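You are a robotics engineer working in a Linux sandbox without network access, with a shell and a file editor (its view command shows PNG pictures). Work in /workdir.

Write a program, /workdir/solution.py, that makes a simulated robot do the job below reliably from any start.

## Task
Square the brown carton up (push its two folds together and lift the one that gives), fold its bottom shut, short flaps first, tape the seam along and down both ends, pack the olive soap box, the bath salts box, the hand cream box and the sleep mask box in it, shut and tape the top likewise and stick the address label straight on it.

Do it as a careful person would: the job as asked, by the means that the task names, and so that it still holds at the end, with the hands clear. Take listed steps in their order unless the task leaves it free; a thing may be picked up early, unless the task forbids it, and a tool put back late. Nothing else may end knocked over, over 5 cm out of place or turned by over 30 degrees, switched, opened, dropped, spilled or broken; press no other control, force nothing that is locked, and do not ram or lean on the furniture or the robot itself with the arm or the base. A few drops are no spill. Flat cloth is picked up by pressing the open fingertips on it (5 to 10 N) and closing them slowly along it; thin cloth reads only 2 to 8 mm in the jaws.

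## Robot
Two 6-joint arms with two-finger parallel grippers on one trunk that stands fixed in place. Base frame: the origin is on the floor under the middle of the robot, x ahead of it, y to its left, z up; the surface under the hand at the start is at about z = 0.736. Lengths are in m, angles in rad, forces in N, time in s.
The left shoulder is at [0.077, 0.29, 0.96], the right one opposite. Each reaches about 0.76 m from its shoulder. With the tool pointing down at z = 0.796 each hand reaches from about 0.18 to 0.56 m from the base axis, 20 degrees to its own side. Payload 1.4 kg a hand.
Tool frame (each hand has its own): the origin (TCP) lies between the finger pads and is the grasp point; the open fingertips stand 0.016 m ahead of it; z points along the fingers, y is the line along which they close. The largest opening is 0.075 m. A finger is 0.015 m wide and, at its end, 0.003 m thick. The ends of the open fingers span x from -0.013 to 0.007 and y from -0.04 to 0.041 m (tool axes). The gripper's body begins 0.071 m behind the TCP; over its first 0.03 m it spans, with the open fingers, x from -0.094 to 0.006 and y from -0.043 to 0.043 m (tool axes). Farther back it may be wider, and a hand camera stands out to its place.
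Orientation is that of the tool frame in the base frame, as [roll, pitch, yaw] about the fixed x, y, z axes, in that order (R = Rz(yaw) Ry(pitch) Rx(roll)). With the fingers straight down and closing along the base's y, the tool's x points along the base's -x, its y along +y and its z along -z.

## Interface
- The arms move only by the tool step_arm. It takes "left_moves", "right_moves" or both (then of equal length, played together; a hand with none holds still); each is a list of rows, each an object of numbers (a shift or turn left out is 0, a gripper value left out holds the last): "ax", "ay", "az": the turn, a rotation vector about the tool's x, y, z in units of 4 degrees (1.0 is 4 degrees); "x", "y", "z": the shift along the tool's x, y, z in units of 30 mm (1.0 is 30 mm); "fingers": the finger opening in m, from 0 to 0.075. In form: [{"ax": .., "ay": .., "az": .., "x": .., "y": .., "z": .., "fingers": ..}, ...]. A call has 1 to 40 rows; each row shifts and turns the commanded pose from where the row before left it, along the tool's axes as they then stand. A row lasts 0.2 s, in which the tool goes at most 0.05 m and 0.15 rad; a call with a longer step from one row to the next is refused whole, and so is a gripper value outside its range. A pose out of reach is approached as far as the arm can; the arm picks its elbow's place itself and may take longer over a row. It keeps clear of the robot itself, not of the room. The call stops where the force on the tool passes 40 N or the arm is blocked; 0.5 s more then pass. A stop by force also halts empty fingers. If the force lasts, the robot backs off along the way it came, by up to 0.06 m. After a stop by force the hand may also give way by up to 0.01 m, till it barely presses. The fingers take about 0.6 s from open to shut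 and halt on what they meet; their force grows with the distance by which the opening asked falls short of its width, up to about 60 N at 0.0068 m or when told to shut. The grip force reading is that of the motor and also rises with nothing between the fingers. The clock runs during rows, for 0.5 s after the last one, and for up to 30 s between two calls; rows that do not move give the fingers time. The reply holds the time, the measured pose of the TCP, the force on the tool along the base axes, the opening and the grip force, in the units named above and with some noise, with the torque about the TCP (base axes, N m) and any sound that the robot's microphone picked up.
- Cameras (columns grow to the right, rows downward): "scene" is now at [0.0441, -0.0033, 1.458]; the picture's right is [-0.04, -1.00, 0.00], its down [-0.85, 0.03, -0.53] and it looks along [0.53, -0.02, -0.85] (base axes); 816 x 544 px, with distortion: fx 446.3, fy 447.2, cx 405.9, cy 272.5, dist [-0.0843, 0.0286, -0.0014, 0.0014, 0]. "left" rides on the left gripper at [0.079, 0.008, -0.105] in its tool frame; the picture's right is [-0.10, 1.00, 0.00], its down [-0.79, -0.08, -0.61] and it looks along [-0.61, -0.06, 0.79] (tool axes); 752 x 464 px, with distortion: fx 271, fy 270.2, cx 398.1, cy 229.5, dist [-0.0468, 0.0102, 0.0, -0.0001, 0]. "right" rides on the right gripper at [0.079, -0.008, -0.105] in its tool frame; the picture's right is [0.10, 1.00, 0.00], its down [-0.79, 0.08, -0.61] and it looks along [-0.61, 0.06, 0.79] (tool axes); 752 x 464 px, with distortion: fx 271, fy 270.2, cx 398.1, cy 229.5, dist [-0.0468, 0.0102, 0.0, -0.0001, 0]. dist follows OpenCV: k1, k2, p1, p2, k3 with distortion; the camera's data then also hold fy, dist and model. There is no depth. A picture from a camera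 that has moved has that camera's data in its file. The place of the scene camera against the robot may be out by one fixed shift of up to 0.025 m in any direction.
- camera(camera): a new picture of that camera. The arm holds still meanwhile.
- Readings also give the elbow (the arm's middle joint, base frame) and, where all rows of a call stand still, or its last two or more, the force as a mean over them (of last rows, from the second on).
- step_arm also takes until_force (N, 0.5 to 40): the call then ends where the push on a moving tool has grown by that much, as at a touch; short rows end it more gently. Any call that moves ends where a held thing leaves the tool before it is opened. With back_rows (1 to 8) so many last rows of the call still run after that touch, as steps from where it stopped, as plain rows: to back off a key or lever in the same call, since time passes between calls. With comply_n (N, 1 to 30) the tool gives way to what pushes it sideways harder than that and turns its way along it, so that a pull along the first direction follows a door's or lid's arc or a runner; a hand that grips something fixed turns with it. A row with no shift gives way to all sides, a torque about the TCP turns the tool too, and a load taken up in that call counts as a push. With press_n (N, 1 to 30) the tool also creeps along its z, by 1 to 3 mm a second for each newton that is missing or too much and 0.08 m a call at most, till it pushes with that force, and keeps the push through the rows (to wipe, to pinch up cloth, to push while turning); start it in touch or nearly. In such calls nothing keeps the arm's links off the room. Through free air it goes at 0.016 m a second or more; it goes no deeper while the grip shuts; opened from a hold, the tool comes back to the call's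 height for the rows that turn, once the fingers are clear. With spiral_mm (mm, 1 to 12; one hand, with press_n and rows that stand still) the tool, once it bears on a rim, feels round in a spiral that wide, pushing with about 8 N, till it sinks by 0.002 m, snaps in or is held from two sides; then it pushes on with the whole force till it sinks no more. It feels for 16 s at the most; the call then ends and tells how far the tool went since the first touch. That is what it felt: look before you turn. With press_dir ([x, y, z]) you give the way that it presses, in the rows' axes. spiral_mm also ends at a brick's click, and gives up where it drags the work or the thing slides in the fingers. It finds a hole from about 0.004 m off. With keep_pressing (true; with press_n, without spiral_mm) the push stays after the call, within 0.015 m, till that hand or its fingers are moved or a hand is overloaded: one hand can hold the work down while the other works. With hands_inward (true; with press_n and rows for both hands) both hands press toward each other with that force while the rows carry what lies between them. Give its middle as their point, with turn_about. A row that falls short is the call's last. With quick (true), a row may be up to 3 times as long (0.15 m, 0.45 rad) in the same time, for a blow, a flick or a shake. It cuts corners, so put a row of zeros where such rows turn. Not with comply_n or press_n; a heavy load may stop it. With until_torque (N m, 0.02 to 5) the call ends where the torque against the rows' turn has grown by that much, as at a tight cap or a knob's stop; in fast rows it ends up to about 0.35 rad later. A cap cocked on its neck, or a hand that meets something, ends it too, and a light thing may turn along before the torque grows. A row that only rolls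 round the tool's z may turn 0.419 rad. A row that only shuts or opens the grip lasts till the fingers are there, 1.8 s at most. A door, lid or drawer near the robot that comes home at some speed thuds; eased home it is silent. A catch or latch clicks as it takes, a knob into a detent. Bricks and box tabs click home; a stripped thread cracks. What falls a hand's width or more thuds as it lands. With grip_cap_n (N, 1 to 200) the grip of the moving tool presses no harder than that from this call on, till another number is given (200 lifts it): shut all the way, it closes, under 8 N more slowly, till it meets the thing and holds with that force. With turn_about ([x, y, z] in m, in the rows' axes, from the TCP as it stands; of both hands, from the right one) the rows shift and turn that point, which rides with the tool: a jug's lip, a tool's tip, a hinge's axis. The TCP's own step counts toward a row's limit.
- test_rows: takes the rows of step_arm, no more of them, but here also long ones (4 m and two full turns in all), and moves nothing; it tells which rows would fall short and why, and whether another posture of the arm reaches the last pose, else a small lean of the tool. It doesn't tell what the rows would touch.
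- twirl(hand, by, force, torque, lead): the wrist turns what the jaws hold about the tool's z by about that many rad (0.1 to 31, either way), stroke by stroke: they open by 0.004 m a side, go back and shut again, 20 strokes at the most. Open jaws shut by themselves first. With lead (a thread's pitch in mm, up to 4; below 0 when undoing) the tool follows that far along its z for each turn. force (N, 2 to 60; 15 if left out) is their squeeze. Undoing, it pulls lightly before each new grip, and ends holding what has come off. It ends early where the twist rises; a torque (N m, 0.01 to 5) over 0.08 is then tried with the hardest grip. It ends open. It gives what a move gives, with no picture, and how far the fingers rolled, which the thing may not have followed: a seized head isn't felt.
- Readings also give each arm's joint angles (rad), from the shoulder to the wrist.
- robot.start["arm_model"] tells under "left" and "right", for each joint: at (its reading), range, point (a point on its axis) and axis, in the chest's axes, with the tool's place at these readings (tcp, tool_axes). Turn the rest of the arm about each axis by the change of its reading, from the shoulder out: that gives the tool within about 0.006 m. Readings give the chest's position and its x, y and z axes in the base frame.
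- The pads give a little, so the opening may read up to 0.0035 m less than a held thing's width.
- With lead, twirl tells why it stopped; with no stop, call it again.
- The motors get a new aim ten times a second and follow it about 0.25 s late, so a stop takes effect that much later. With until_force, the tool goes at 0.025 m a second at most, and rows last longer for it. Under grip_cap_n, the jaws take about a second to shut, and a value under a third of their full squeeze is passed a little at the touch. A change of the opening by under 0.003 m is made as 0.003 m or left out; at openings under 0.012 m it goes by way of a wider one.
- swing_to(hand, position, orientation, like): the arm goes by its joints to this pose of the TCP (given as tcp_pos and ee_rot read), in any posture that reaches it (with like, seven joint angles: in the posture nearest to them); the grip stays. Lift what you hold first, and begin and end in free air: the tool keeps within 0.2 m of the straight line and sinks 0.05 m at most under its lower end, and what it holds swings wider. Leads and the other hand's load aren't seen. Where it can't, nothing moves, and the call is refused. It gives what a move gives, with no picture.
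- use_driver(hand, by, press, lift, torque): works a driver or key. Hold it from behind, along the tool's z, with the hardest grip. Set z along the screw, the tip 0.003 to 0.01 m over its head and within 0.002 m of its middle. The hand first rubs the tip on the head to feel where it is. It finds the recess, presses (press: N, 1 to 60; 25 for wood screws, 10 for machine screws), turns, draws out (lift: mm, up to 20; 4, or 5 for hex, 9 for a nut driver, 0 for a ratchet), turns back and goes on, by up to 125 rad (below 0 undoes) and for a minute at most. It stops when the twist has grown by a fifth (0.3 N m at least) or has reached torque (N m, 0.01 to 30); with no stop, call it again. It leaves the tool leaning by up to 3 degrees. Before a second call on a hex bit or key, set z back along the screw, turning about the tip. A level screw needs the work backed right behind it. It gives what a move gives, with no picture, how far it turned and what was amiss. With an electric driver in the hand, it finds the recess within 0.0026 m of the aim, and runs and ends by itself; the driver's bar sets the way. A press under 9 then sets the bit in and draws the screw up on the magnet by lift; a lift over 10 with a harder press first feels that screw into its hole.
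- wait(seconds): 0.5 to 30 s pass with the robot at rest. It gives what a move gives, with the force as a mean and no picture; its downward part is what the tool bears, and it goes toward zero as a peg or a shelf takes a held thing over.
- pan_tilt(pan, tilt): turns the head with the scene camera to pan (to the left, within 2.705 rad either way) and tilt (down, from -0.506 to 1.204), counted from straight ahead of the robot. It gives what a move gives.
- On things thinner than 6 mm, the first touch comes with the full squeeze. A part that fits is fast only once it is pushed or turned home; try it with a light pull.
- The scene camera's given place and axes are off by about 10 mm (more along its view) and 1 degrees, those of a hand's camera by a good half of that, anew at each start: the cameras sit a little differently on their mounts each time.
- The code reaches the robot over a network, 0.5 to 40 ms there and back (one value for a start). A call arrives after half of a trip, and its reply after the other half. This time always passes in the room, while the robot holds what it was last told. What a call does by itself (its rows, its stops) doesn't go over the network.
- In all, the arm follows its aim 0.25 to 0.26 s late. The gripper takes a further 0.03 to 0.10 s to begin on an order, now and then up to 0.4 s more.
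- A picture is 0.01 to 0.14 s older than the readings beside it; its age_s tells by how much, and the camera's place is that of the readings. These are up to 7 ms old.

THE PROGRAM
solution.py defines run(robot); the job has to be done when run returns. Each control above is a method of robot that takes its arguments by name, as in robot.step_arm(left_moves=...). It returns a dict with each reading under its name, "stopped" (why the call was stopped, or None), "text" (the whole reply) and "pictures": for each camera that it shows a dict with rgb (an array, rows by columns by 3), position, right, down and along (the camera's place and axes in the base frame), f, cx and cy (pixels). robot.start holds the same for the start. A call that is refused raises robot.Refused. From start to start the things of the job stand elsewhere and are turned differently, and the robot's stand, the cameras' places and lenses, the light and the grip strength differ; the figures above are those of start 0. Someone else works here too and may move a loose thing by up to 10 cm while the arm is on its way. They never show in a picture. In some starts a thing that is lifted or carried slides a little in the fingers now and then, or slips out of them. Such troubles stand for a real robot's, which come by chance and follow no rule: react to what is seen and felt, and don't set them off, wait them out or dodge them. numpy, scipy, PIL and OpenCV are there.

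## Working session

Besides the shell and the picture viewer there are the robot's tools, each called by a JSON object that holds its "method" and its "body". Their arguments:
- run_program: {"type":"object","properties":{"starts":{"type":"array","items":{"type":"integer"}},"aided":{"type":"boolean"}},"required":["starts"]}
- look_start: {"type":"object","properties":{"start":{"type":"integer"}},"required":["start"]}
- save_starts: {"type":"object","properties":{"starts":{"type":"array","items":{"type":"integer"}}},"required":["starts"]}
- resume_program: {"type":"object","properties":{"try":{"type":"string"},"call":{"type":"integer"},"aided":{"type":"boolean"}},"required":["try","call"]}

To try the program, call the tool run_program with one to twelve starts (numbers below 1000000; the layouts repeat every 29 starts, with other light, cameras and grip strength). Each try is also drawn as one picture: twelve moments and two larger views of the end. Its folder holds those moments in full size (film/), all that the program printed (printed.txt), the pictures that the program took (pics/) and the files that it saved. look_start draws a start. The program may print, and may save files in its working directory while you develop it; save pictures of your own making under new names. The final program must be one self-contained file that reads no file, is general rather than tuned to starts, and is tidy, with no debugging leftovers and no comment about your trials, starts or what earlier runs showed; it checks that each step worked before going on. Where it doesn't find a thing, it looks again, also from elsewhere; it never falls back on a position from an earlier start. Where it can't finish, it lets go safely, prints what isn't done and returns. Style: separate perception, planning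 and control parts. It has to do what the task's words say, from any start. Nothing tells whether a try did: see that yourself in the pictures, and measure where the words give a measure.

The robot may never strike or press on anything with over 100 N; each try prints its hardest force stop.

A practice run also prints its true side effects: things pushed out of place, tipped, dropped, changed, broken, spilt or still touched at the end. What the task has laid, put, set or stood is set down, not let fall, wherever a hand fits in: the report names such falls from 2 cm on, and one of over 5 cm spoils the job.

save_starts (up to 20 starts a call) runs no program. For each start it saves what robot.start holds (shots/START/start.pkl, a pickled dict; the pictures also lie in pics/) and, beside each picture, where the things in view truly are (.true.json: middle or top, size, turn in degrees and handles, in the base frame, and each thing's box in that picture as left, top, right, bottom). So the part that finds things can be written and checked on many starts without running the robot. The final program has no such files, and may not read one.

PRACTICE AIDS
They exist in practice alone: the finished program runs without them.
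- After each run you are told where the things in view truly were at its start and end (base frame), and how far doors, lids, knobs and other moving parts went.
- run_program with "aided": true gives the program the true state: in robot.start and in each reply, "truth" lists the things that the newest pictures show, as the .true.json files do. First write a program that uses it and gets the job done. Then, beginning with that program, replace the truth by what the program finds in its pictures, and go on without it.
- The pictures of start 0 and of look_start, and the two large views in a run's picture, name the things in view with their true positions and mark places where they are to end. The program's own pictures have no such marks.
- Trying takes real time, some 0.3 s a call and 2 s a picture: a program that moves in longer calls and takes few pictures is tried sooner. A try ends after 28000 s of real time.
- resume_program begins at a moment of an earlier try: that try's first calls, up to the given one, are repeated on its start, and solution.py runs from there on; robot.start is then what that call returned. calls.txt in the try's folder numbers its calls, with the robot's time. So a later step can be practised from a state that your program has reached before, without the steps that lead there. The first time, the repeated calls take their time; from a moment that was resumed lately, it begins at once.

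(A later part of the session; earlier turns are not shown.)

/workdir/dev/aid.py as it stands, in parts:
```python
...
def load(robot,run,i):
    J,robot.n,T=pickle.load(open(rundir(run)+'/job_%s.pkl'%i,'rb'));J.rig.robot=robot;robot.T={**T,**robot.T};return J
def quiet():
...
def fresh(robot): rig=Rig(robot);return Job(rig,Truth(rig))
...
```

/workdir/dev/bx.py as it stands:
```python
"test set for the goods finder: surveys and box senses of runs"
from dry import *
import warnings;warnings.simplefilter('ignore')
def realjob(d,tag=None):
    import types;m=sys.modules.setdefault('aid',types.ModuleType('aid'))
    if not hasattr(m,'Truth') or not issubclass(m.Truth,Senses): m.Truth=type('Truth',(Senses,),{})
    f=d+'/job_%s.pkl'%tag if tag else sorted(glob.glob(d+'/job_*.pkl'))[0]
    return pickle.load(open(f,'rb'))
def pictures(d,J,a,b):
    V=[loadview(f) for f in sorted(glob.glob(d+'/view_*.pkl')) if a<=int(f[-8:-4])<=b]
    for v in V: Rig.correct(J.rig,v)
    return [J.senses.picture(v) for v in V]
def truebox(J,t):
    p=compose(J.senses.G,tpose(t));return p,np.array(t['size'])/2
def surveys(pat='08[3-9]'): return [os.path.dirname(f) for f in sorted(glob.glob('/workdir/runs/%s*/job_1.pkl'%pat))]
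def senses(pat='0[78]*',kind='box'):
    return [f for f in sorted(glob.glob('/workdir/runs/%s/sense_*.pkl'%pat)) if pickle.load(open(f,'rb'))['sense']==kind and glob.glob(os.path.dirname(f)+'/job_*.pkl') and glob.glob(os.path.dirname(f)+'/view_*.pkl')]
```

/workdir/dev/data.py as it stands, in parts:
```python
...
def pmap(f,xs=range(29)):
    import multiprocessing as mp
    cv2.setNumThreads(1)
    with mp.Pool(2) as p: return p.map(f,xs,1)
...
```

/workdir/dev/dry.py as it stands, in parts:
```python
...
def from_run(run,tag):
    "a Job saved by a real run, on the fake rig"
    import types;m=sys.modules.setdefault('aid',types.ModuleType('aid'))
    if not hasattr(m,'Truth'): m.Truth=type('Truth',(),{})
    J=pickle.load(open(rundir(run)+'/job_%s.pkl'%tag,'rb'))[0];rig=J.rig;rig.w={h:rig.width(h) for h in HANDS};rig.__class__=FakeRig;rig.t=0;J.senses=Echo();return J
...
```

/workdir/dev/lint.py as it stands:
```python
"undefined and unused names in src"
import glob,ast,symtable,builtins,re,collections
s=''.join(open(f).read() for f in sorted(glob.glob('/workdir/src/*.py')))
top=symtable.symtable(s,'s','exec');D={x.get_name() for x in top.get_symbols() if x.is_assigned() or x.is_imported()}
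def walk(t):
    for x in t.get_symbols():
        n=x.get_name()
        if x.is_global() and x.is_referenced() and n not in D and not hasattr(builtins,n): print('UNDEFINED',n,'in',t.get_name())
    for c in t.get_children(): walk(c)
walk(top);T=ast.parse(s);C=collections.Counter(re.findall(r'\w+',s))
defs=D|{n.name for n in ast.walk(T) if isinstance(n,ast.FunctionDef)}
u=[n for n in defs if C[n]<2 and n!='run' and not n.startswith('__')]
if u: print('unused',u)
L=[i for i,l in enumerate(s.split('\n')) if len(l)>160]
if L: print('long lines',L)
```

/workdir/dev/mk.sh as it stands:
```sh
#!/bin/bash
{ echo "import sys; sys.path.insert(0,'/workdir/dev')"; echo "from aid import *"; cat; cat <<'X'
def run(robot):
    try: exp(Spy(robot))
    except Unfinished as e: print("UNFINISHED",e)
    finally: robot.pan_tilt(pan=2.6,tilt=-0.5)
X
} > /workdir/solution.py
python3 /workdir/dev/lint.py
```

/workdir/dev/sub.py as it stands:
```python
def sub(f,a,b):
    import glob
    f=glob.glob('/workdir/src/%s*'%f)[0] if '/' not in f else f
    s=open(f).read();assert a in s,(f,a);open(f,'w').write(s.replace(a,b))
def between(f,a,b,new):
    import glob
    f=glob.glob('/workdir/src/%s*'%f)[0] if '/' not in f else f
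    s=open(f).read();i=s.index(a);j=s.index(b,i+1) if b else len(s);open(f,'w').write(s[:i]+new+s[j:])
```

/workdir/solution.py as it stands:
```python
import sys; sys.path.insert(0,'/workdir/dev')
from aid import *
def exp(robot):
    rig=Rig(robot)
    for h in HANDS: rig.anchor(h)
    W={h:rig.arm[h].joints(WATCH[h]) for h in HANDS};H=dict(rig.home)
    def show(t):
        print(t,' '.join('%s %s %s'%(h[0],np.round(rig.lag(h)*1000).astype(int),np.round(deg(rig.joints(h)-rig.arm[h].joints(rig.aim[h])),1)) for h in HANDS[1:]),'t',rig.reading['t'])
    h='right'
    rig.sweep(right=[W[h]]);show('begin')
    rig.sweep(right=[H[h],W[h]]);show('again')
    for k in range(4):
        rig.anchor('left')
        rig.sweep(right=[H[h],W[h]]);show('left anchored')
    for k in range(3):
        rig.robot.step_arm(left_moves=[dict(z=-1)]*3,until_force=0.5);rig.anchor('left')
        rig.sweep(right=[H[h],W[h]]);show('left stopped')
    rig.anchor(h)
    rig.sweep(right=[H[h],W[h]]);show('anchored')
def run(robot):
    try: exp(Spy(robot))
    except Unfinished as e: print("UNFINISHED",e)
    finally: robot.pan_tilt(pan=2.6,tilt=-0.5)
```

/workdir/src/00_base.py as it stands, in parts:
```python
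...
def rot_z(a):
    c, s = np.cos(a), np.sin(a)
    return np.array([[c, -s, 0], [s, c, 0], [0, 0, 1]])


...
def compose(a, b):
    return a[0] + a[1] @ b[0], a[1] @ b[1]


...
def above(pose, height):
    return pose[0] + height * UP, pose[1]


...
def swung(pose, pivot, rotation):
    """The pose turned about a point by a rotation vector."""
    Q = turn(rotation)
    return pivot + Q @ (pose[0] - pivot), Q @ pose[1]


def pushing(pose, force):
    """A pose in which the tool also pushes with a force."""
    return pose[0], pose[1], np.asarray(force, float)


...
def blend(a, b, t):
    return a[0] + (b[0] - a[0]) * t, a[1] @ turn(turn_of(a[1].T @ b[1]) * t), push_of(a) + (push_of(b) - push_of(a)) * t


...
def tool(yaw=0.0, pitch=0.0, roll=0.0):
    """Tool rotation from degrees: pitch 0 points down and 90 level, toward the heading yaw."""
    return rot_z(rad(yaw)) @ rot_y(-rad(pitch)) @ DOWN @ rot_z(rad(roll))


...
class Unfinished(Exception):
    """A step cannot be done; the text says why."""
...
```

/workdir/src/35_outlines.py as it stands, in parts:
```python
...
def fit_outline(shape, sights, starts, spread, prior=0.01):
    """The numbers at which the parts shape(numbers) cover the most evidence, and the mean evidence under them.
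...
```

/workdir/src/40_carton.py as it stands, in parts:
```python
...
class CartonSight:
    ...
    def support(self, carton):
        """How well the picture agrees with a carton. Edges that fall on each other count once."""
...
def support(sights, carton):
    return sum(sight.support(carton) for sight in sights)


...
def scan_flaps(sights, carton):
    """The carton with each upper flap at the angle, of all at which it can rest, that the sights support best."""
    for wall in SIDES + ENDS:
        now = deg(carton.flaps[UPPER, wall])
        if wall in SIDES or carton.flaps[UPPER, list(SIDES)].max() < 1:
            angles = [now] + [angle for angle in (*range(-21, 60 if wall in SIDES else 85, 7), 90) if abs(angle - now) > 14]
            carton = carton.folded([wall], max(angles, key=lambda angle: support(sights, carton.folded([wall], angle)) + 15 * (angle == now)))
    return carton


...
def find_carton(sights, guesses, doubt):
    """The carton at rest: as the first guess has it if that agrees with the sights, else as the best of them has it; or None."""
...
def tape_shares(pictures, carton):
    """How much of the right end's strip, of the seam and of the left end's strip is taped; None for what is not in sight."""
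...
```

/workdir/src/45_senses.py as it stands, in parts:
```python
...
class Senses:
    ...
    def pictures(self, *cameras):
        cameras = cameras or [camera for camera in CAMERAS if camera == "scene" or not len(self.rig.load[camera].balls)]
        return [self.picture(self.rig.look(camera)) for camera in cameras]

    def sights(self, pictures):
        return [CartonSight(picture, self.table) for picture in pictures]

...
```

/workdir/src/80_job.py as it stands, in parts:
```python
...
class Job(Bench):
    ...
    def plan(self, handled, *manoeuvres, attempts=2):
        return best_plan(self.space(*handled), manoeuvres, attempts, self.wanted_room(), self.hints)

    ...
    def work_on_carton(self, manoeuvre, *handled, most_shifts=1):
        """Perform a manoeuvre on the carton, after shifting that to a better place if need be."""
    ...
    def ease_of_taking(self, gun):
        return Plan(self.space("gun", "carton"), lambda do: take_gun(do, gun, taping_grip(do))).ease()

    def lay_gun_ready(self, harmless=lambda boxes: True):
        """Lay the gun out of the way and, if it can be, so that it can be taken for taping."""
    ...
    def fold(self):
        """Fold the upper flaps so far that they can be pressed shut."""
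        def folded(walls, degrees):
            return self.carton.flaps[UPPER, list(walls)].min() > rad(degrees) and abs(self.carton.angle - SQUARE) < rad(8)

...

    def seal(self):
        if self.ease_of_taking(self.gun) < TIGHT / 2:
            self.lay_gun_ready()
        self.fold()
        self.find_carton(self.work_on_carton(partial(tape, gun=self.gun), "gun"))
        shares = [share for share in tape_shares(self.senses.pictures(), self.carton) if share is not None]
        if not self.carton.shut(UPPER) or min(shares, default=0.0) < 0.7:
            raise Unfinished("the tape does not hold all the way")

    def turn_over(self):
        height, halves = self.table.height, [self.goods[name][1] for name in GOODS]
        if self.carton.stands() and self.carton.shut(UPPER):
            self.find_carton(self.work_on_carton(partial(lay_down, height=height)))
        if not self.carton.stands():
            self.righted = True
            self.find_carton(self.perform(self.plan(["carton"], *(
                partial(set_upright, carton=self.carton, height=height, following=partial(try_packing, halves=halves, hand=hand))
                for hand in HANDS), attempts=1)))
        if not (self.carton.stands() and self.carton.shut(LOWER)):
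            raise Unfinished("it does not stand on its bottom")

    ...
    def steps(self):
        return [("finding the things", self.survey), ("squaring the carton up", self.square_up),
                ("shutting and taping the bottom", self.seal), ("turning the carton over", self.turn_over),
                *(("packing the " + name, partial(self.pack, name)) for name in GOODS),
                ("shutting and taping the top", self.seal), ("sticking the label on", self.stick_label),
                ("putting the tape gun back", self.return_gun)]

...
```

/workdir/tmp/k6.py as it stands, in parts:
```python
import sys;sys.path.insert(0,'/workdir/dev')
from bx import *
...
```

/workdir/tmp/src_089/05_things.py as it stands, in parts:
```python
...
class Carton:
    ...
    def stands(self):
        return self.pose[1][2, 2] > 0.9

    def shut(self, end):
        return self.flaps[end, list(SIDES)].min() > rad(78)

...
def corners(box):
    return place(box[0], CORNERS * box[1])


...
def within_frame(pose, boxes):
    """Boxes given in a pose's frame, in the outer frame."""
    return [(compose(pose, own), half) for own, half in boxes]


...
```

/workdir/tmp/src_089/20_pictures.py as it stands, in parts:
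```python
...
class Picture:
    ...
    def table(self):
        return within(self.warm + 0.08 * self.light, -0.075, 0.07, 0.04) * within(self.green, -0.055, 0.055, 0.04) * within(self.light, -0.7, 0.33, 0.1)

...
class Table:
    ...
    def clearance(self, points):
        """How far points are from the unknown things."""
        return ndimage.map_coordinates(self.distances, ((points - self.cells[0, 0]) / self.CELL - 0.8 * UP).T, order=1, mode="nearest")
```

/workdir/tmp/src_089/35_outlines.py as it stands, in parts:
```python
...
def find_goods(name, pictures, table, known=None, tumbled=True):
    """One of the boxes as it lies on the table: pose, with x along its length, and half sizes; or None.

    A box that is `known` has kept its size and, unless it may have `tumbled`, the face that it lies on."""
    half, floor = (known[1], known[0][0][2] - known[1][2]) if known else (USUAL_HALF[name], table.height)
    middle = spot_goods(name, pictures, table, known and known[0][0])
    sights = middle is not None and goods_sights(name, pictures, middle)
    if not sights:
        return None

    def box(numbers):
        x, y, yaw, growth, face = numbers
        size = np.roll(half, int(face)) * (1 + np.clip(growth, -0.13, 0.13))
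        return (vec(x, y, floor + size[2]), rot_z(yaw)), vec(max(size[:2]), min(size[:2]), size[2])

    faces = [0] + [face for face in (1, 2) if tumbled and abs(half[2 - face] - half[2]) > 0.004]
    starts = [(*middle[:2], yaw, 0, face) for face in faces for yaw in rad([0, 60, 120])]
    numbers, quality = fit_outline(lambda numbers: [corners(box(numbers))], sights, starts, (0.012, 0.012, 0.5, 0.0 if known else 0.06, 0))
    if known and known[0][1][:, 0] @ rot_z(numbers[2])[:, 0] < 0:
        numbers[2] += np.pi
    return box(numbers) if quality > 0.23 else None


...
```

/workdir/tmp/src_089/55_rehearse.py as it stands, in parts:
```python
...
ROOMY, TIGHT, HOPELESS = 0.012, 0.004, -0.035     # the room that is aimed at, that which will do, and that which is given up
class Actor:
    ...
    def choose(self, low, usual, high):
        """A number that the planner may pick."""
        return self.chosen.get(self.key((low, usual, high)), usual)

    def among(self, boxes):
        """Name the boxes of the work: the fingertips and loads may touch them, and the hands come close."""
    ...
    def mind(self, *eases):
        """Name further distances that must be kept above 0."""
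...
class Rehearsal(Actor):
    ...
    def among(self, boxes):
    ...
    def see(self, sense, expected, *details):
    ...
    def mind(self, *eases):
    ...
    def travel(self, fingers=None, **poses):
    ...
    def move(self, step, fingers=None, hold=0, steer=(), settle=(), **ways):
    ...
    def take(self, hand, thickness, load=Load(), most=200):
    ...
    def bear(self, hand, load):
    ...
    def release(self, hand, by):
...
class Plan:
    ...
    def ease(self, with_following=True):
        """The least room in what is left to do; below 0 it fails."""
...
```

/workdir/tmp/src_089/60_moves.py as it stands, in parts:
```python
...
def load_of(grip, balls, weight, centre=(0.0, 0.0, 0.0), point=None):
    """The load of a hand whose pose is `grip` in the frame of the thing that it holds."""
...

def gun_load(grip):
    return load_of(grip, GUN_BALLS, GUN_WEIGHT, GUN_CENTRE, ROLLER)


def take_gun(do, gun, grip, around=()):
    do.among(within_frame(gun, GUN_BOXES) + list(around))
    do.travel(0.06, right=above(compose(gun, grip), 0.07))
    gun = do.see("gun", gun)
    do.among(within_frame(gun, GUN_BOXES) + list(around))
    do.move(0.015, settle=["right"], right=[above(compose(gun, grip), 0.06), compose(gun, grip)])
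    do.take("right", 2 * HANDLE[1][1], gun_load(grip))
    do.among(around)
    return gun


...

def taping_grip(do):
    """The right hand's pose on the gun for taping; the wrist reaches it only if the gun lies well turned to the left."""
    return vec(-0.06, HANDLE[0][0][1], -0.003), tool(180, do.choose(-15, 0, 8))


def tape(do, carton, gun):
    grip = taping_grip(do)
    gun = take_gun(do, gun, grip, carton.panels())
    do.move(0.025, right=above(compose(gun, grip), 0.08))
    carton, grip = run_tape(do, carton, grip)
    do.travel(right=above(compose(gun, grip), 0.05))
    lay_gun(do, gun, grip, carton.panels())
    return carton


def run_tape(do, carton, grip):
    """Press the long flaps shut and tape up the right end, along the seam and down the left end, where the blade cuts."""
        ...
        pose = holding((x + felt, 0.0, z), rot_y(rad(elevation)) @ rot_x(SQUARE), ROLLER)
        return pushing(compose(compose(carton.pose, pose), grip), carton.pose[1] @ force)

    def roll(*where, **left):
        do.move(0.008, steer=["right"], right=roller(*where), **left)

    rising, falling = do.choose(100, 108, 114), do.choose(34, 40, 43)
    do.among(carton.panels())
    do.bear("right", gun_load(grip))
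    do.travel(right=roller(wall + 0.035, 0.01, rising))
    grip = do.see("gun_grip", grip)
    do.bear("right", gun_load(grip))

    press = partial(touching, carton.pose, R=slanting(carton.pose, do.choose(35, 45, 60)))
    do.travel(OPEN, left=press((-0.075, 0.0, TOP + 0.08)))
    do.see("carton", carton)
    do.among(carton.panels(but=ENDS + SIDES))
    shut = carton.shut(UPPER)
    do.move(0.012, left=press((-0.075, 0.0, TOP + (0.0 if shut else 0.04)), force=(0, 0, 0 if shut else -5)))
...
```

```bash
cd /workdir && cat > tmp/e.py <<'E'
import sys;sys.path.insert(0,'/workdir/dev')
from sub import *
between('60','def take_gun(','def taping_grip(','''def take_gun(do, gun, grip, around=(), tilt=0.0):
    """Take the gun by its handle. A hand that tilts across that reaches farther, and rocks the gun up as it shuts."""
    rocked = above(swung((np.zeros(3), np.eye(3)), HANDLE[0][0], rad(tilt) * X), 0.02 * rad(abs(tilt)))
    do.mind(ROOMY - 0.0003 * abs(tilt))
    do.among(within_frame(gun, GUN_BOXES) + list(around))
    do.travel(0.06, right=compose(compose(gun, rocked), above(grip, 0.07)))
    gun = do.see("gun", gun)
    do.among(within_frame(gun, GUN_BOXES) + list(around))
    gun = compose(gun, rocked)
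    do.move(0.015, settle=["right"], right=[compose(gun, above(grip, height)) for height in (0.06, 0.0)])
    do.take("right", 2 * HANDLE[1][1], gun_load(grip))
    do.among(around)
    return gun


def lay_gun(do, gun, grip, around=()):
    do.move(0.012, right=[compose(gun, grip), pushing(compose(gun, grip), -2 * UP)])
    do.release("right", 0.035)
    do.among(within_frame(gun, GUN_BOXES) + list(around))
    do.move(0.025, right=above(compose(gun, grip), 0.07))


def move_gun(do, gun, goal):
    """Lay the gun in another pose near by."""
    grip = vec(do.choose(-0.09, -0.07, -0.06), HANDLE[0][0][1], -0.003), tool(0, do.choose(-5, 5, 45))
    gun, lift = take_gun(do, gun, grip, tilt=do.choose(-30, 0, 30)), do.choose(0.01, 0.015, 0.1)
    do.move(0.012, right=[above(compose(blend(gun, goal, t), grip), lift) for t in (0.0, 0.5, 1.0)])
    lay_gun(do, goal, grip)
    return goal


''')
sub('60','''def gun_load(grip):
    return load_of(grip, GUN_BALLS, GUN_WEIGHT, GUN_CENTRE, ROLLER)''','''def gun_load(grip, point=None):
    return load_of(grip, GUN_BALLS, GUN_WEIGHT, GUN_CENTRE, point)''')
sub('60','''    do.bear("right", gun_load(grip))
    do.travel(right=roller''','''    do.bear("right", gun_load(grip, ROLLER))
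    do.travel(right=roller''')
sub('60','''    do.bear("right", gun_load(grip))

    press''','''    do.bear("right", gun_load(grip, ROLLER))

    press''')
sub('60','''    carton, grip = run_tape(do, carton, grip)
''','''    carton, grip = run_tape(do, carton, grip)
    do.bear("right", gun_load(grip))
''')
between('80','    def seal(self):','    def turn_over(self):','''    def taped(self):
        shares = tape_shares(self.senses.pictures(), self.carton) if self.carton.shut(UPPER) else []
        return min((share for share in shares if share is not None), default=0.0) >= 0.7

    def seal(self):
        if self.taped():
            return
        if self.ease_of_taking(self.gun) < TIGHT / 2:
            self.lay_gun_ready()
        self.fold()
        self.find_carton(self.work_on_carton(partial(tape, gun=self.gun), "gun"))
        if not self.taped():
            raise Unfinished("the tape does not hold all the way")

''')
sub('40','''    for wall in SIDES + ENDS:
        now = deg''','''    if carton.flaps[UPPER].min() > rad(20):
        carton = max(carton, carton.folded(range(4), 90), key=partial(support, sights))
    for wall in SIDES + ENDS:
        now = deg''')
E
cat dev/sub.py; python3 tmp/e.py; python3 dev/lint.py; cat src/55_rehearse.py | sed -n 9,200p
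```

```text
def sub(f,a,b):
    import glob
    f=glob.glob('/workdir/src/%s*'%f)[0] if '/' not in f else f
    s=open(f).read();assert a in s,(f,a);open(f,'w').write(s.replace(a,b))
def between(f,a,b,new):
    import glob
    f=glob.glob('/workdir/src/%s*'%f)[0] if '/' not in f else f
    s=open(f).read();i=s.index(a);j=s.index(b,i+1) if b else len(s);open(f,'w').write(s[:i]+new+s[j:])
WATCH = {"left": (vec(0.42, 0.21, 1.22), tool(-52, 66, 72)), "right": (vec(0.34, -0.51, 1.05), tool(30, 64, 204))}
ROOMY, TIGHT, HOPELESS = 0.012, 0.004, -0.035     # the room that is aimed at, that which will do, and that which is given up


class Actor:
    """What a manoeuvre tells about its circumstances, and the choices that were made for it."""

    def __init__(self, chosen):
        self.chosen, self.asked, self.stage, self.work = chosen, Counter(), 0, []

    def key(self, bounds):
        self.asked[bounds, self.stage] += 1
        return bounds + (self.asked[bounds, self.stage], self.stage)

    def choose(self, low, usual, high):
        """A number that the planner may pick."""
        return self.chosen.get(self.key((low, usual, high)), usual)

    def among(self, boxes):
        """Name the boxes of the work: the fingertips and loads may touch them, and the hands come close."""
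        self.work = list(boxes)

    def ahead(self, manoeuvre, *arguments):
        """Name a manoeuvre that is to follow, and must be left room."""

    def mind(self, *eases):
        """Name further distances that must be kept above 0."""

    def fit_in(self, pose, balls, feet=()):
        """Name a pose of the work in which its balls must be clear of the things and its feet on the table."""


class Rehearsal(Actor):
    """Plays a manoeuvre in the mind. `seen` holds what its first looks showed; what came before them is done with."""

    def __init__(self, space, chosen, seen, memory):
        super().__init__(chosen)
        self.space, self.seen, self.memory = space, list(seen), memory
        self.free, self.eases, self.own_count = [], [], None
        self.poses, self.widths, self.loads = dict(space.poses), dict(space.widths), dict(space.load)
        self.among([])

    def key(self, bounds):
        key = super().key(bounds)
        self.free += [key] * (not self.seen)
        return key

    def among(self, boxes):
        self.work = stacked(list(boxes) or TRUNK)
        self.work_key = hash(b"".join(part.tobytes() for part in self.work))

    def see(self, sense, expected, *details):
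        return self.seen.pop(0) if self.seen else expected

    def ahead(self, manoeuvre, *arguments):
        self.own_count, self.stage = self.own_count or len(self.eases), self.stage + 1
        self.rest(*HANDS)
        manoeuvre(self, *arguments)

    def room(self, hand, pose):
        """The room of an arm at a pose in several respects, and its posture there."""
        width, load, push = self.widths[hand], self.loads[hand], push_of(pose)
        key = hand, width, self.work_key, hash(b"".join(part.tobytes() for part in (*pose, load.balls)))
        if key not in self.memory:
            arm, held = self.space.arm[hand], len(load.balls)
            q, short = arm.inverse(pose)
            (centres, radii), told = posture = self.space.posture(hand, q, width, load, push)
            q = q + arm.strain(q, load, push) if push.any() else q
            allowed = np.full(len(radii), ROOMY - TIGHT)
            allowed[:held + 2 * len(FINGER_BALLS)] = [ROOMY] * held + 2 * [1.0 if z > -0.02 else ROOMY for z in FINGER_BALLS[:, 2]]
            gaps = (self.space.clearance(centres, radii), self.space.guard_room(hand, *told),
                    (centres[:, 2] - radii + allowed).min() - self.space.table.height, (box_gaps(self.work, centres) - radii + allowed).min())
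            self.memory[key] = np.append(0.1 * arm.margins(q, short), gaps), posture
        return self.memory[key]

    def reach(self, poses, parts=1):
        """Note the least room on the way to some poses, tried at so many points."""
        eases = []
        for part in range(0 if self.seen else parts, 0, -1):
            now = {hand: pose if part == parts else blend(self.poses[hand], pose, part / parts) for hand, pose in poses.items()}
            rooms = {hand: self.room(hand, pose) for hand, pose in {**self.poses, **now}.items()}
            eases.append(np.concatenate([rooms[hand][0] for hand in poses] + [[arms_apart(rooms["left"][1], rooms["right"][1])]]))
        self.eases += [np.min(eases, 0)] if eases else []
        self.poses.update(poses)

    def mind(self, *eases):
        self.eases += [] if self.seen else [vec(*eases)]

    def fit_in(self, pose, balls, feet=()):
        pose = above(pose, self.space.table.height + 0.02 - pose[0][2]) if len(feet) else pose
        self.mind(self.space.clearance(place(pose, balls[:, :3]), balls[:, 3], sideways=len(feet) > 0),
                  *self.space.table.inset(place(pose, np.reshape(feet, (-1, 3)))))

    def travel(self, fingers=None, **poses):
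        for hand, pose in poses.items():
            self.widths[hand] = self.widths[hand] if fingers is None else fingers
            self.reach({hand: pose})

    def rest(self, *hands):
        for hand in hands:
            self.poses[hand], self.widths[hand] = WATCH[hand], 0.0

    def move(self, step, fingers=None, hold=0, steer=(), settle=(), **ways):
        self.widths.update(fingers or {})
        ways = {hand: way if isinstance(way, list) else [way] for hand, way in ways.items()}
        for leg in range(max(map(len, ways.values()))):
            poses = {hand: way[min(leg, len(way) - 1)] for hand, way in ways.items()}
            self.reach(poses, 1 + int(max(norm(pose[0] - self.poses[hand][0]) for hand, pose in poses.items()) / 0.055))

    def grip(self, **openings):
        self.move(0.0, openings, **{hand: self.poses[hand] for hand in openings})

    def take(self, hand, thickness, load=Load(), most=200):
        self.widths[hand], self.loads[hand] = thickness, load

    def bear(self, hand, load):
        self.loads[hand] = load

    def withdraw(self, hand, way):
        self.move(0.0, **{hand: way})

    def release(self, hand, by):
        self.loads[hand] = Load()
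        self.grip(**{hand: min(self.widths[hand] + by, OPEN)})


class Plan:
    """A manoeuvre with the choices that give it the most room."""

    def __init__(self, space, manoeuvre, chosen=()):
        self.space, self.manoeuvre, self.chosen, self.seen, self.memory = space, manoeuvre, dict(chosen), [], {}

    def within(self, space):
        """The same plan among other things."""
        return Plan(space, self.manoeuvre, self.chosen)

    def hints(self):
        """The choices as the manoeuvre that follows asks for them."""
        return {**self.chosen, **{(*key[:-1], key[-1] - 1): value for key, value in self.chosen.items() if key[-1]}}

    def rehearse(self, chosen=()):
        rehearsal = Rehearsal(self.space, {**self.chosen, **dict(chosen)}, self.seen, self.memory)
        self.manoeuvre(rehearsal)
        return rehearsal

    def ease(self, with_following=True):
        """The least room in what is left to do; below 0 it fails."""
        rehearsal = self.rehearse()
        return min((eases.min() for eases in rehearsal.eases[:None if with_following else rehearsal.own_count]), default=ROOMY)

    def improve(self, attempt=0, rounds=25):
        """Improve the choices that are still open: from those so far; in later attempts after a leap in one, or in all at random."""
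        keys = self.rehearse().free
        if not keys:
            return
        low, usual, high = np.array(keys)[:, :3].T

        def shortfalls(z):
            x = low + (z - 1) * (high - low)
            rehearsal = self.rehearse(zip(keys, x))
            eases, own = np.concatenate(rehearsal.eases), sum(map(len, rehearsal.eases[:rehearsal.own_count]))
            lacks = (np.maximum(ROOMY - eases, 0) + 4 * np.maximum(TIGHT - eases, 0)) / ROOMY
            return np.r_[lacks[:own], 3 * np.arcsinh(lacks[own:] / 3), (x - usual) / (high - low)]

        now = 1 + np.clip((vec(*(self.chosen.get(key, key[1]) for key in keys)) - low) / (high - low), 0.01, 0.99)
        start, before = np.clip(now + np.random.default_rng(attempt).normal(0, 0.25 * min(attempt, 1), len(keys)), 1.01, 1.99), shortfalls(now)
        if attempt % 2:
            leaps = [np.where(one, end, now) for one in np.eye(len(keys)) for end in (1.1, 1.9)]
            start = min(leaps, key=lambda z: shortfalls(z) ** 2 @ np.where(before > 1, 1, 0.05))
        fit = least_squares(shortfalls, start, bounds=(1, 2), diff_step=0.003, ftol=0.01, xtol=0.001, max_nfev=rounds)
        if 2 * fit.cost < before @ before:
            self.chosen.update(zip(keys, low + (fit.x - 1) * (high - low)))
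        self.memory.clear()


def best_plan(space, manoeuvres, attempts=1, wanted=TIGHT, hints=()):
    """The plan for one of some manoeuvres that has room enough, else for that with the most. Hints are earlier choices."""
    plans = [max((Plan(space, manoeuvre, chosen) for chosen in ({}, hints)), key=lambda plan: min(plan.ease(), wanted)) for manoeuvre in manoeuvres]
    if not plans:
        raise Unfinished("there is no room for it")
    for attempt, plan in itertools.product(range(attempts), sorted(plans, key=lambda plan: -min(plan.ease(), -ROOMY))):
        if (HOPELESS if attempt else -np.inf) < plan.ease() < ROOMY:
            plan.improve(attempt)
        if plan.ease() > wanted:
            return plan
    return max(plans, key=Plan.ease)
```

```bash
cd /workdir && sed -i 's/do.mind(ROOMY - 0.0003 \* abs(tilt))/do.mind(ROOMY * (1 - (tilt \/ 35) ** 2))/' src/60_moves.py && grep -n "def from_run" -A8 dev/dry.py && cat > tmp/t.py <<'E'
import sys;sys.path.insert(0,'/workdir/dev')
from bx import *
J=from_run('089_start54','c309')
p=J.plan(["gun"],partial(move_gun,gun=J.gun,goal=(vec(.46,-.59,J.gun[0][2]),rot_z(.7))))
print(p.ease(),p.chosen)
E
python3 tmp/t.py; grep -n "def find_goods" -B48 -A28 src/35_outlines.py | cut -d- -f2- | cut -c1-170
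```

```text
31:def from_run(run,tag):
32-    "a Job saved by a real run, on the fake rig"
33-    import types;m=sys.modules.setdefault('aid',types.ModuleType('aid'))
34-    if not hasattr(m,'Truth'): m.Truth=type('Truth',(),{})
35-    J=pickle.load(open(rundir(run)+'/job_%s.pkl'%tag,'rb'))[0];rig=J.rig;rig.w={h:rig.width(h) for h in HANDS};rig.__class__=FakeRig;rig.t=0;J.senses=Echo();return J
36-def at(s,a): J=job(s);J.__dict__.update(pickle.load(open('/workdir/tmp/dry%d_%d.pkl'%(s,a),'rb')));return J
37-def one(s):
38-    LOG.clear();DONE.clear();t=time.process_time();J=job(s);J.rest();end='ok'
39-    a,b=[int(x) for x in sys.argv[2:4]] if len(sys.argv)>3 else (1,99)
0.009670318270301398 {(-0.09, -0.07, -0.06, 1, 0): np.float64(-0.07062993904049696), (-5, 5, 45, 1, 0): np.float64(12.619575866048788), (-30, 0, 30, 1, 0): np.float64(-15.421468042096347), (0.01, 0.015, 0.1, 1, 0): np.float64(0.01283214099085382)}

    if not sights:
        return starts[0], -1.0
    evidence, shown = [picture.open * image for picture, image, _ in sights], [picture.open for picture, _, _ in sights]
    areas = sums(starts[0], shown) + 200
    weights = 1 / np.sqrt(areas) / np.sqrt(areas).sum()

    def cover(x):
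        return 0.001 / prior * weights @ sums(x, evidence)

    x, _ = max((search(cover, start, spread, np.inf, 15 + 4 * len(start), 1) for start in starts), key=lambda fits: fits[1])
    return x, weights @ sums(x, evidence) / (weights @ (sums(x, shown) + 50))


def plan_view(pictures, mask, grid):
    """The mean of a mask over the pictures that show each point of a grid."""
    total, count = np.zeros((2,) + grid.shape[:-1], np.float32)
    for picture in pictures:
        pixels = picture.view.project(grid)
        total += sample(mask(picture) * picture.open, pixels)
        count += sample(picture.open, pixels)
    return total / (count + 0.15 * len(pictures))


def peak(grid, scores):
    return grid[np.unravel_index(scores.argmax(), scores.shape)]


def spot_goods(name, pictures, table):
    """The points on the table at which the colour of one of the goods shows most, the best first."""
    grid = plan_grid(0.005, table.height + 0.025)
    votes = plan_view(pictures, lambda picture: picture.print_of(name), grid) * (table.inset(grid) > -0.02) * (norm(grid[..., :2], axis=-1) < 0.88)
    votes = cv2.GaussianBlur(votes, (0, 0), 3) - cv2.GaussianBlur(votes, (0, 0), 12)
    votes -= cv2.dilate(cv2.blur(plan_view(pictures, Picture.red, grid), (3, 3)), np.ones((19, 19)))
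    peaks = (votes == cv2.dilate(votes, np.ones((21, 21)))) & (votes > max(0.06, votes.max() / 3))
    return grid[peaks][np.argsort(-votes[peaks])[:3]]


def goods_sights(name, pictures, point):
    """The evidence for one of the goods near a point: most for its own colour, and some for all that is nothing else."""
    sights = []
    for picture in facing(pictures, point, 6):
        foreign = [picture.print_of(other) for other in GOODS if other != name] + [picture.dark(), picture.board() * (0.5 if name == GOODS[2] else 1)]
        table_top = cv2.morphologyEx(picture.table(), cv2.MORPH_OPEN, np.ones((5, 5)))
        sights.append((picture, np.maximum(0.3 - 0.5 * np.max(foreign, 0) - 1.1 * table_top, 2 * picture.print_of(name) - 1), [0]))
    return sights


84:def find_goods(name, pictures, table, known=None, tumbled=True):
    """One of the boxes as it lies on the table: pose, with x along its length, and half sizes; or None.

    A box that is `known` has kept its size and, unless it may have `tumbled`, the face that it lies on."""
    half, floor = (known[1], known[0][0][2] - known[1][2]) if known else (USUAL_HALF[name], table.height)
    faces = [0] + [face for face in (1, 2) if tumbled and abs(half[2 - face] - half[2]) > 0.004]

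    def box(numbers):
        x, y, yaw, growth, face = numbers
        size = np.roll(half, int(face)) * (1 + np.clip(growth, -0.13, 0.13))
        return (vec(x, y, floor + size[2]), rot_z(yaw)), vec(max(size[:2]), min(size[:2]), size[2])

    def fit(middle):
        sights, starts = goods_sights(name, pictures, middle), [(*middle[:2], yaw, 0, face) for face in faces for yaw in rad([0, 60, 120])]
        return fit_outline(lambda numbers: [corners(box(numbers))], sights, starts, (0.012, 0.012, 0.5, 0.0 if known else 0.06, 0))

    numbers, quality = max(map(fit, spot_goods(name, pictures, table)), key=lambda one: one[1], default=(None, 0.0))
    if quality < 0.23:
        return None
    if known and known[0][1][:, 0] @ rot_z(numbers[2])[:, 0] < 0:
        numbers[2] += np.pi
    return box(numbers)


def gun_sights(pictures, pose):
    """The evidence for the tape gun near a pose: for its handle with its roll, and for its handle with its hub."""
    sights = []
    for picture in facing(pictures, pose[0], 4):
        red, orange, table = picture.red(), picture.orange(), picture.table()
```

```bash
cd /workdir && grep -n "^class Table" -A62 src/20_pictures.py | cut -d- -f2- | cut -c1-170
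```

```text
112:class Table:
    """The table top's height and outline, and the room that is taken by whatever stands on it."""

    CELL, LEVELS = 0.01, 30

    def __init__(self, picture, height):
        self.height, self.cells = height, plan_grid(self.CELL, height)
        seen = sample(picture.table() * picture.open, picture.view.project(self.cells)) > 0.5
        labels, _ = ndimage.label(ndimage.binary_opening(seen, np.ones((3, 3))))
        sizes = np.bincount(labels.ravel(), minlength=2)
        sizes[0] = 0
        top = (sizes > max(150, sizes.max() / 8))[labels]
        if not top.any():
            raise Unfinished("the table is not in sight")
        self.bare = self.cells[top]
        self.outline = ConvexHull(self.bare[:, :2]).equations
        self.carve([picture])

    def inset(self, points):
        """How far inside the table's outline points are."""
        return -(np.asarray(points)[..., :2] @ self.outline[:, :2].T + self.outline[:, 2]).max(-1)

    def carve(self, pictures, known=()):
        """Find the room taken by things other than the known boxes.

        Wherever a camera sees through to the table or to a low known thing nothing is, and nothing floats above that."""
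        behind = np.maximum.accumulate(self.inset(self.cells) > 0.03, 0)
        for pose, half in known:
            behind &= (np.abs(local(pose, self.cells)) - half)[..., :2].max(-1) > 0.015
        points = self.cells[behind][:, None] + np.outer(np.arange(self.LEVELS) + 0.8, self.CELL * UP)
        empty = np.zeros(points.shape[:2], bool)
        for picture in pictures:
            clear, low = np.float32(picture.table() > 0.5), 0 * picture.open
            for pose, half in known:
                if half[2] < 0.025 and local(picture.view.pose, corners((pose, half)))[:, 2].min() > 0.03:
                    cv2.fillConvexPoly(low, cv2.convexHull(np.int32(picture.view.project(corners((pose, half + 0.006))))), 1)
            pixels = picture.view.project(points)
            empty |= sample(cv2.erode(clear * picture.open, np.ones((5, 5))), pixels) > 0.5
            empty[:, 7:] |= sample(cv2.erode((clear + low) * picture.open, np.ones((5, 5))), pixels[:, 7:]) > 0.5
        self.heights = np.zeros(behind.shape, int)
        self.heights[behind] = np.minimum.accumulate(~empty, 1).sum(1)
        self.heights = ndimage.grey_opening(self.heights, (2, 2))
        air = np.arange(self.LEVELS + 12) >= self.heights[..., None]
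        self.distances = (ndimage.distance_transform_edt(air) - ndimage.distance_transform_edt(~air) - air) * self.CELL

    def clearance(self, points):
        """How far points are from the unknown things."""
        return ndimage.map_coordinates(self.distances, ((points - self.cells[0, 0]) / self.CELL - 0.8 * UP).T, order=1, mode="nearest")
```

```bash
cd /workdir && cat > tmp/e.py <<'E'
import sys;sys.path.insert(0,'/workdir/dev')
from sub import *
sub('35','''        return fit_outline(lambda numbers: [corners(box(numbers))], sights, starts, (0.012, 0.012, 0.5, 0.0 if known else 0.06, 0))
''','''        numbers, quality = fit_outline(lambda numbers: [corners(box(numbers))], sights, starts, (0.012, 0.012, 0.5, 0.0 if known else 0.06, 0))
        place_is_taken = bool(known) and table.clearance(box(numbers)[0][0][None])[0] < 0
        return numbers, quality - 0.1 * place_is_taken
''')
E
python3 tmp/e.py; python3 dev/lint.py; timeout 560 python3 dev/dry.py "[0,3,9,25]" 2>&1 | tail -8 | cut -c1-250
```

```text
0 ok sim 849 cpu 75 move_gun*2 move_box*3
3 ok sim 969 cpu 140 move_gun*2 shift_shut*1 move_box*6
    open_up(0.40 -0.34 -98) -2 lift_and_shear:151 l.self [6s]
    stand_up(0.35 -0.14 -93) -2 lift_and_shear:151 l.self [0s]
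9 ok sim 1032 cpu 125 move_gun*2 shift_flat*1 shift_shut*1 move_box*6
25 ok sim 934 cpu 128 move_gun*2 shift_shut*1 move_box*5
```

```bash
cd /workdir && cat > tmp/k7.py <<'E'
import sys;sys.path.insert(0,'/workdir/dev')
from bx import *
"folded or shut cartons: is the state told rightly from either expectation?"
def one(d):
    J=realjob(d)[0];o=[];n=0
    for f in sorted(glob.glob(d+'/sense_*.pkl')):
        S=pickle.load(open(f,'rb'))
        if S['sense']!='carton' or S['true'] is None or S['got'] is None or not S['find']: continue
        e,t,g=S['expected'],S['true'],S['got']
        if not(g.stands() and g.flaps[UPPER].min()>rad(25)) or n>4: continue
        J.senses.usual=S['usual'];s=J.senses.sights(pictures(d,J,*S['views']));n+=1
        for x in (e.folded(SIDES,40).folded(ENDS,86),e.folded(range(4),90)):
            c=find_carton(s,[x],doubts_at_rest)
            if c is None or c.shut(UPPER)!=g.shut(UPPER): o.append((f[-7:-4],x.shut(UPPER),c and np.round(deg(c.flaps[0])),np.round(deg(t.flaps[0]))))
    print(d[-11:],n,o,flush=True)
pmap(one,sorted(glob.glob('/workdir/runs/'+sys.argv[1])))
E
python3 tmp/k7.py '089_*'
```

```text
089_start46 5 [('320', np.False_, array([77., 90., 60., 90.]), array([90., 90., 90., 90.]))]
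089_start44 5 []
089_start48 5 []
089_start49 5 []
089_start51 5 []
089_start50 4 [('358', np.False_, array([80., 90., 62., 90.]), array([90., 90., 90., 90.]))]
089_start53 5 []
089_start52 5 [('263', np.False_, array([77., 91., 87., 90.]), array([90., 90., 90., 90.]))]
089_start54 4 [('291', np.True_, array([89., 90., 88., 90.]), array([90., 90., 90., 90.])), ('312', np.True_, array([89., 90., 88., 90.]), array([90., 90., 90., 90.])), ('333', np.True_, array([89., 90., 88., 90.]), array([90., 90., 90., 90.]))]
089_start55 5 []
089_start56 2 []
089_start57 5 []
```

```bash
cd /workdir && cat > tmp/e.py <<'E'
import sys;sys.path.insert(0,'/workdir/dev')
from sub import *
sub('40','''    if carton.flaps[UPPER].min() > rad(20):
        carton = max(carton, carton.folded(range(4), 90), key=partial(support, sights))
''','''    shut = carton.folded(range(4), 90)
    if carton.flaps[UPPER].min() > rad(20) and not carton.shut(UPPER):
        if carton.flaps[UPPER, list(SIDES)].mean() > rad(60) or support(sights, shut) > support(sights, carton):
            return shut
''')
E
python3 tmp/e.py; python3 tmp/k7.py '089_start[45][026]'; dev/mk.sh <<'E'
def exp(robot): quiet();steps(fresh(robot),attempts=5)
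E
```

```text
089_start46 5 []
089_start50 4 []
089_start56 2 []
089_start52 5 []
```

{"method": "run_program", "body": {"starts": [58,59,60,61,62,63,64,65,66,67,54,56], "aided": true}}

```text
start 58: the program ran to its end; ended at 1218 s after 696 calls; force stops 0; side effects: none; picture: runs/093_start58/film.png
truly, at the start (base frame, m): brown carton middle [0.432, -0.17, 0.738], turned -104.0 degrees; olive soap box middle [0.35, 0.076, 0.752], turned 108.0 degrees; brown carton inside top [0.389, -0.159, 0.82], turned -104.0 degrees; bath salts box middle [0.347, 0.195, 0.757], turned -50.0 degrees; hand cream box middle [0.48, 0.068, 0.752], turned -93.0 degrees; sleep mask box middle [0.474, 0.229, 0.75], turned -176.0 degrees; address label middle [0.607, 0.041, 0.811], turned -107.0 degrees; brown carton left bottom flap middle [0.355, -0.119, 0.745], turned to 0.0 degrees (shut 90.0, open 0.0); brown carton front bottom flap middle [0.343, -0.148, 0.738], turned to 0.0 degrees (shut 90.0, open 0.0); brown carton back bottom flap middle [0.305, -0.303, 0.747], turned to 0.0 degrees (shut 90.0, open 0.0); brown carton left wall middle [0.439, -0.14, 0.745], turned to 2.0 degrees (shut 90.0, open 0.0); twine spool middle [0.457, 0.327, 0.778], turned -95.0 degrees; brown carton back wall middle [0.394, -0.325, 0.747], turned to 178.0 degrees (shut 90.0, open 0.0); brown carton left top flap middle [0.524, -0.161, 0.745], turned to 0.0 degrees (shut 90.0, open 0.0); brown carton front top flap middle [0.521, -0.192, 0.738], turned to 0.0 degrees (shut 90.0, open 0.0); brown carton back top flap middle [0.482, -0.347, 0.747], turned to 0.0 degrees (shut 90.0, open 0.0)
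truly, at the end (base frame, m): brown carton middle [0.485, -0.124, 0.788], turned -59.0 degrees; address label middle [0.388, -0.182, 0.841], turned -148.0 degrees; red tape gun middle [0.443, -0.535, 0.765], turned 14.0 degrees; brown carton right top flap middle [0.452, -0.228, 0.835], turned to 90.0 degrees (shut 90.0, open 0.0); brown carton right wall middle [0.473, -0.263, 0.788], turned to 89.8 degrees (shut 90.0, open 0.0); brown carton back top flap middle [0.38, -0.188, 0.839], turned to 90.2 degrees (shut 90.0, open 0.0); note pad middle [0.351, -0.738, 0.742], turned -103.0 degrees; brown carton back wall middle [0.346, -0.21, 0.789], turned to 90.2 degrees (shut 90.0, open 0.0); brown carton front top flap middle [0.45, -0.145, 0.839], turned to 90.2 degrees (shut 90.0, open 0.0); toilet roll middle [0.579, -0.768, 0.784], turned -65.0 degrees
truly, parts that move: brown carton left bottom flap turns from 90 (shut) to 0 (open) degrees: 0 at the start, -38.1 to 127.2 on the way, 89.7 at the end; brown carton front bottom flap turns from 90 (shut) to 0 (open) degrees: 0 at the start, -3.9 to 90.3 on the way, 90 at the end; brown carton back bottom flap turns from 90 (shut) to 0 (open) degrees: 0 at the start, -1.7 to 90.3 on the way, 90 at the end; brown carton left wall turns from 90 (shut) to 0 (open) degrees: 2 at the start, 2 to 134.1 on the way, 89.8 at the end; brown carton back wall turns from 90 (shut) to 0 (open) degrees: 178 at the start, 45.9 to 178 on the way, 90.2 at the end; brown carton left top flap turns from 90 (shut) to 0 (open) degrees: 0 at the start, -2.6 to 126.7 on the way, 90 at the end; brown carton front top flap turns from 90 (shut) to 0 (open) degrees: 0 at the start, -4 to 90.3 on the way, 90.2 at the end; brown carton back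 top flap turns from 90 (shut) to 0 (open) degrees: 0 at the start, -2.3 to 90.3 on the way, 90.2 at the end
/workdir/dev/dev.py:65: UserWarning: Optimal rotation is not uniquely or poorly defined for the given sets of vectors.
  R=Rotation.align_vectors(B-B.mean(0),A-A.mean(0))[0].as_matrix();P=(B.mean(0)-R@A.mean(0),R)

start 59: the program ran to its end; ended at 1229 s after 682 calls; force stops 0; side effects: none; picture: runs/093_start59/film.png
truly, at the start (base frame, m): brown carton middle [0.458, -0.155, 0.733], turned -73.0 degrees; olive soap box middle [0.402, 0.045, 0.746], turned -75.0 degrees; brown carton inside top [0.415, -0.168, 0.815], turned -73.0 degrees; bath salts box middle [0.312, 0.086, 0.75], turned -59.0 degrees; hand cream box middle [0.317, 0.202, 0.746], turned 105.0 degrees; sleep mask box middle [0.444, 0.127, 0.744], turned -176.0 degrees; address label middle [0.562, 0.077, 0.807], turned -121.0 degrees; brown carton left bottom flap middle [0.365, -0.152, 0.74], turned to 0.0 degrees (shut 90.0, open 0.0); brown carton front bottom flap middle [0.37, -0.182, 0.733], turned to 0.0 degrees (shut 90.0, open 0.0); twine spool middle [0.411, 0.301, 0.776], turned -89.0 degrees; brown carton left wall middle [0.449, -0.127, 0.74], turned to 2.0 degrees (shut 90.0, open 0.0); brown carton back bottom flap middle [0.417, -0.335, 0.743], turned to 0.0 degrees (shut 90.0, open 0.0); brown carton back wall middle [0.504, -0.308, 0.743], turned to 178.0 degrees (shut 90.0, open 0.0); label feeder middle [0.584, 0.064, 0.769], turned -121.0 degrees; brown carton left top flap middle [0.533, -0.101, 0.74], turned to 0.0 degrees (shut 90.0, open 0.0); brown carton front top flap middle [0.545, -0.129, 0.733], turned to 0.0 degrees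 (shut 90.0, open 0.0)
truly, at the end (base frame, m): brown carton middle [0.497, -0.122, 0.784], turned -59.0 degrees; address label middle [0.394, -0.186, 0.837], turned -153.0 degrees; red tape gun middle [0.513, -0.51, 0.761], turned 26.0 degrees; brown carton right top flap middle [0.463, -0.226, 0.831], turned to 90.0 degrees (shut 90.0, open 0.0); brown carton right wall middle [0.484, -0.261, 0.784], turned to 89.1 degrees (shut 90.0, open 0.0); brown carton back top flap middle [0.392, -0.187, 0.834], turned to 90.2 degrees (shut 90.0, open 0.0); brown carton back wall middle [0.357, -0.207, 0.784], turned to 90.9 degrees (shut 90.0, open 0.0); note pad middle [0.414, -0.769, 0.738], turned -97.0 degrees; brown carton front top flap middle [0.462, -0.143, 0.834], turned to 90.2 degrees (shut 90.0, open 0.0)
truly, parts that move: brown carton left bottom flap turns from 90 (shut) to 0 (open) degrees: 0 at the start, -38.5 to 131 on the way, 89.7 at the end; brown carton front bottom flap turns from 90 (shut) to 0 (open) degrees: 0 at the start, -3.1 to 90.3 on the way, 90 at the end; brown carton left wall turns from 90 (shut) to 0 (open) degrees: 2 at the start, 2 to 130 on the way, 89.1 at the end; brown carton back bottom flap turns from 90 (shut) to 0 (open) degrees: 0 at the start, -1.5 to 90.3 on the way, 90 at the end; brown carton back wall turns from 90 (shut) to 0 (open) degrees: 178 at the start, 50 to 178 on the way, 90.9 at the end; brown carton left top flap turns from 90 (shut) to 0 (open) degrees: 0 at the start, -4 to 116.4 on the way, 90 at the end; brown carton front top flap turns from 90 (shut) to 0 (open) degrees: 0 at the start, -2.6 to 90.3 on the way, 90.2 at the end; brown carton back top flap turns from 90 (shut) to 0 (open) degrees: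 0 at the start, -2.8 to 90.3 on the way, 90.2 at the end
Trouble with packing the sleep mask box: the left hand has slipped or is caught.

start 60: the program ran to its end; ended at 1412 s after 777 calls; force stops 0; side effects: none; picture: runs/093_start60/film.png
truly, at the start (base frame, m): brown carton middle [0.534, -0.117, 0.742], turned -97.0 degrees; olive soap box middle [0.438, 0.153, 0.756], turned 140.0 degrees; brown carton inside top [0.489, -0.112, 0.824], turned -97.0 degrees; bath salts box middle [0.462, 0.265, 0.761], turned -42.0 degrees; hand cream box middle [0.529, 0.102, 0.756], turned -77.0 degrees; sleep mask box middle [0.625, 0.31, 0.754], turned -54.0 degrees; address label middle [0.644, 0.173, 0.816], turned -111.0 degrees; twine spool middle [0.523, 0.396, 0.783], turned -86.0 degrees; brown carton left bottom flap middle [0.451, -0.077, 0.749], turned to 0.0 degrees (shut 90.0, open 0.0); brown carton front bottom flap middle [0.443, -0.106, 0.742], turned to 0.0 degrees (shut 90.0, open 0.0); label feeder middle [0.668, 0.164, 0.778], turned -111.0 degrees; brown carton back bottom flap middle [0.423, -0.265, 0.752], turned to 0.0 degrees (shut 90.0, open 0.0); brown carton right bottom flap middle [0.423, -0.295, 0.745], turned to -0.0 degrees (shut 90.0, open 0.0); brown carton left wall middle [0.537, -0.087, 0.749], turned to 2.0 degrees (shut 90.0, open 0.0); brown carton back wall middle [0.514, -0.276, 0.752], turned to 178.0 degrees (shut 90.0, open 0.0); brown carton left top flap middle [0.624, -0.098, 0.749], turned to 0.0 degrees (shut 90.0, open 0.0)
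truly, at the end (base frame, m): brown carton middle [0.558, -0.151, 0.793], turned -71.0 degrees; address label middle [0.452, -0.192, 0.845], turned -160.0 degrees; brown carton right top flap middle [0.503, -0.245, 0.84], turned to 89.9 degrees (shut 90.0, open 0.0); brown carton right wall middle [0.517, -0.284, 0.793], turned to 89.3 degrees (shut 90.0, open 0.0); brown carton back top flap middle [0.442, -0.192, 0.843], turned to 90.2 degrees (shut 90.0, open 0.0); brown carton back wall middle [0.403, -0.205, 0.793], turned to 90.7 degrees (shut 90.0, open 0.0); note pad middle [0.588, -0.672, 0.747], turned -94.0 degrees; brown carton front top flap middle [0.519, -0.164, 0.843], turned to 90.1 degrees (shut 90.0, open 0.0)
truly, parts that move: brown carton left bottom flap turns from 90 (shut) to 0 (open) degrees: 0 at the start, -40.7 to 133 on the way, 89.7 at the end; brown carton front bottom flap turns from 90 (shut) to 0 (open) degrees: 0 at the start, -2.7 to 90.3 on the way, 90 at the end; brown carton back bottom flap turns from 90 (shut) to 0 (open) degrees: 0 at the start, -1.4 to 90.3 on the way, 90 at the end; brown carton right bottom flap turns from 90 (shut) to 0 (open) degrees: -0 at the start, -5.6 to 128 on the way, 89.7 at the end; brown carton left wall turns from 90 (shut) to 0 (open) degrees: 2 at the start, 2 to 133.6 on the way, 89.3 at the end; brown carton back wall turns from 90 (shut) to 0 (open) degrees: 178 at the start, 46.4 to 178 on the way, 90.7 at the end; brown carton left top flap turns from 90 (shut) to 0 (open) degrees: 0 at the start, -1.1 to 134.6 on the way, 89.9 at the end; brown carton front top flap turns from 90 (shut) to 0 (open) degrees: 0 at the start, -1.7 to 90.2 on the way, 90.1 at the end

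start 61: the program ran to its end; ended at 1147 s after 661 calls; force stops 0; side effects: none; picture: runs/093_start61/film.png
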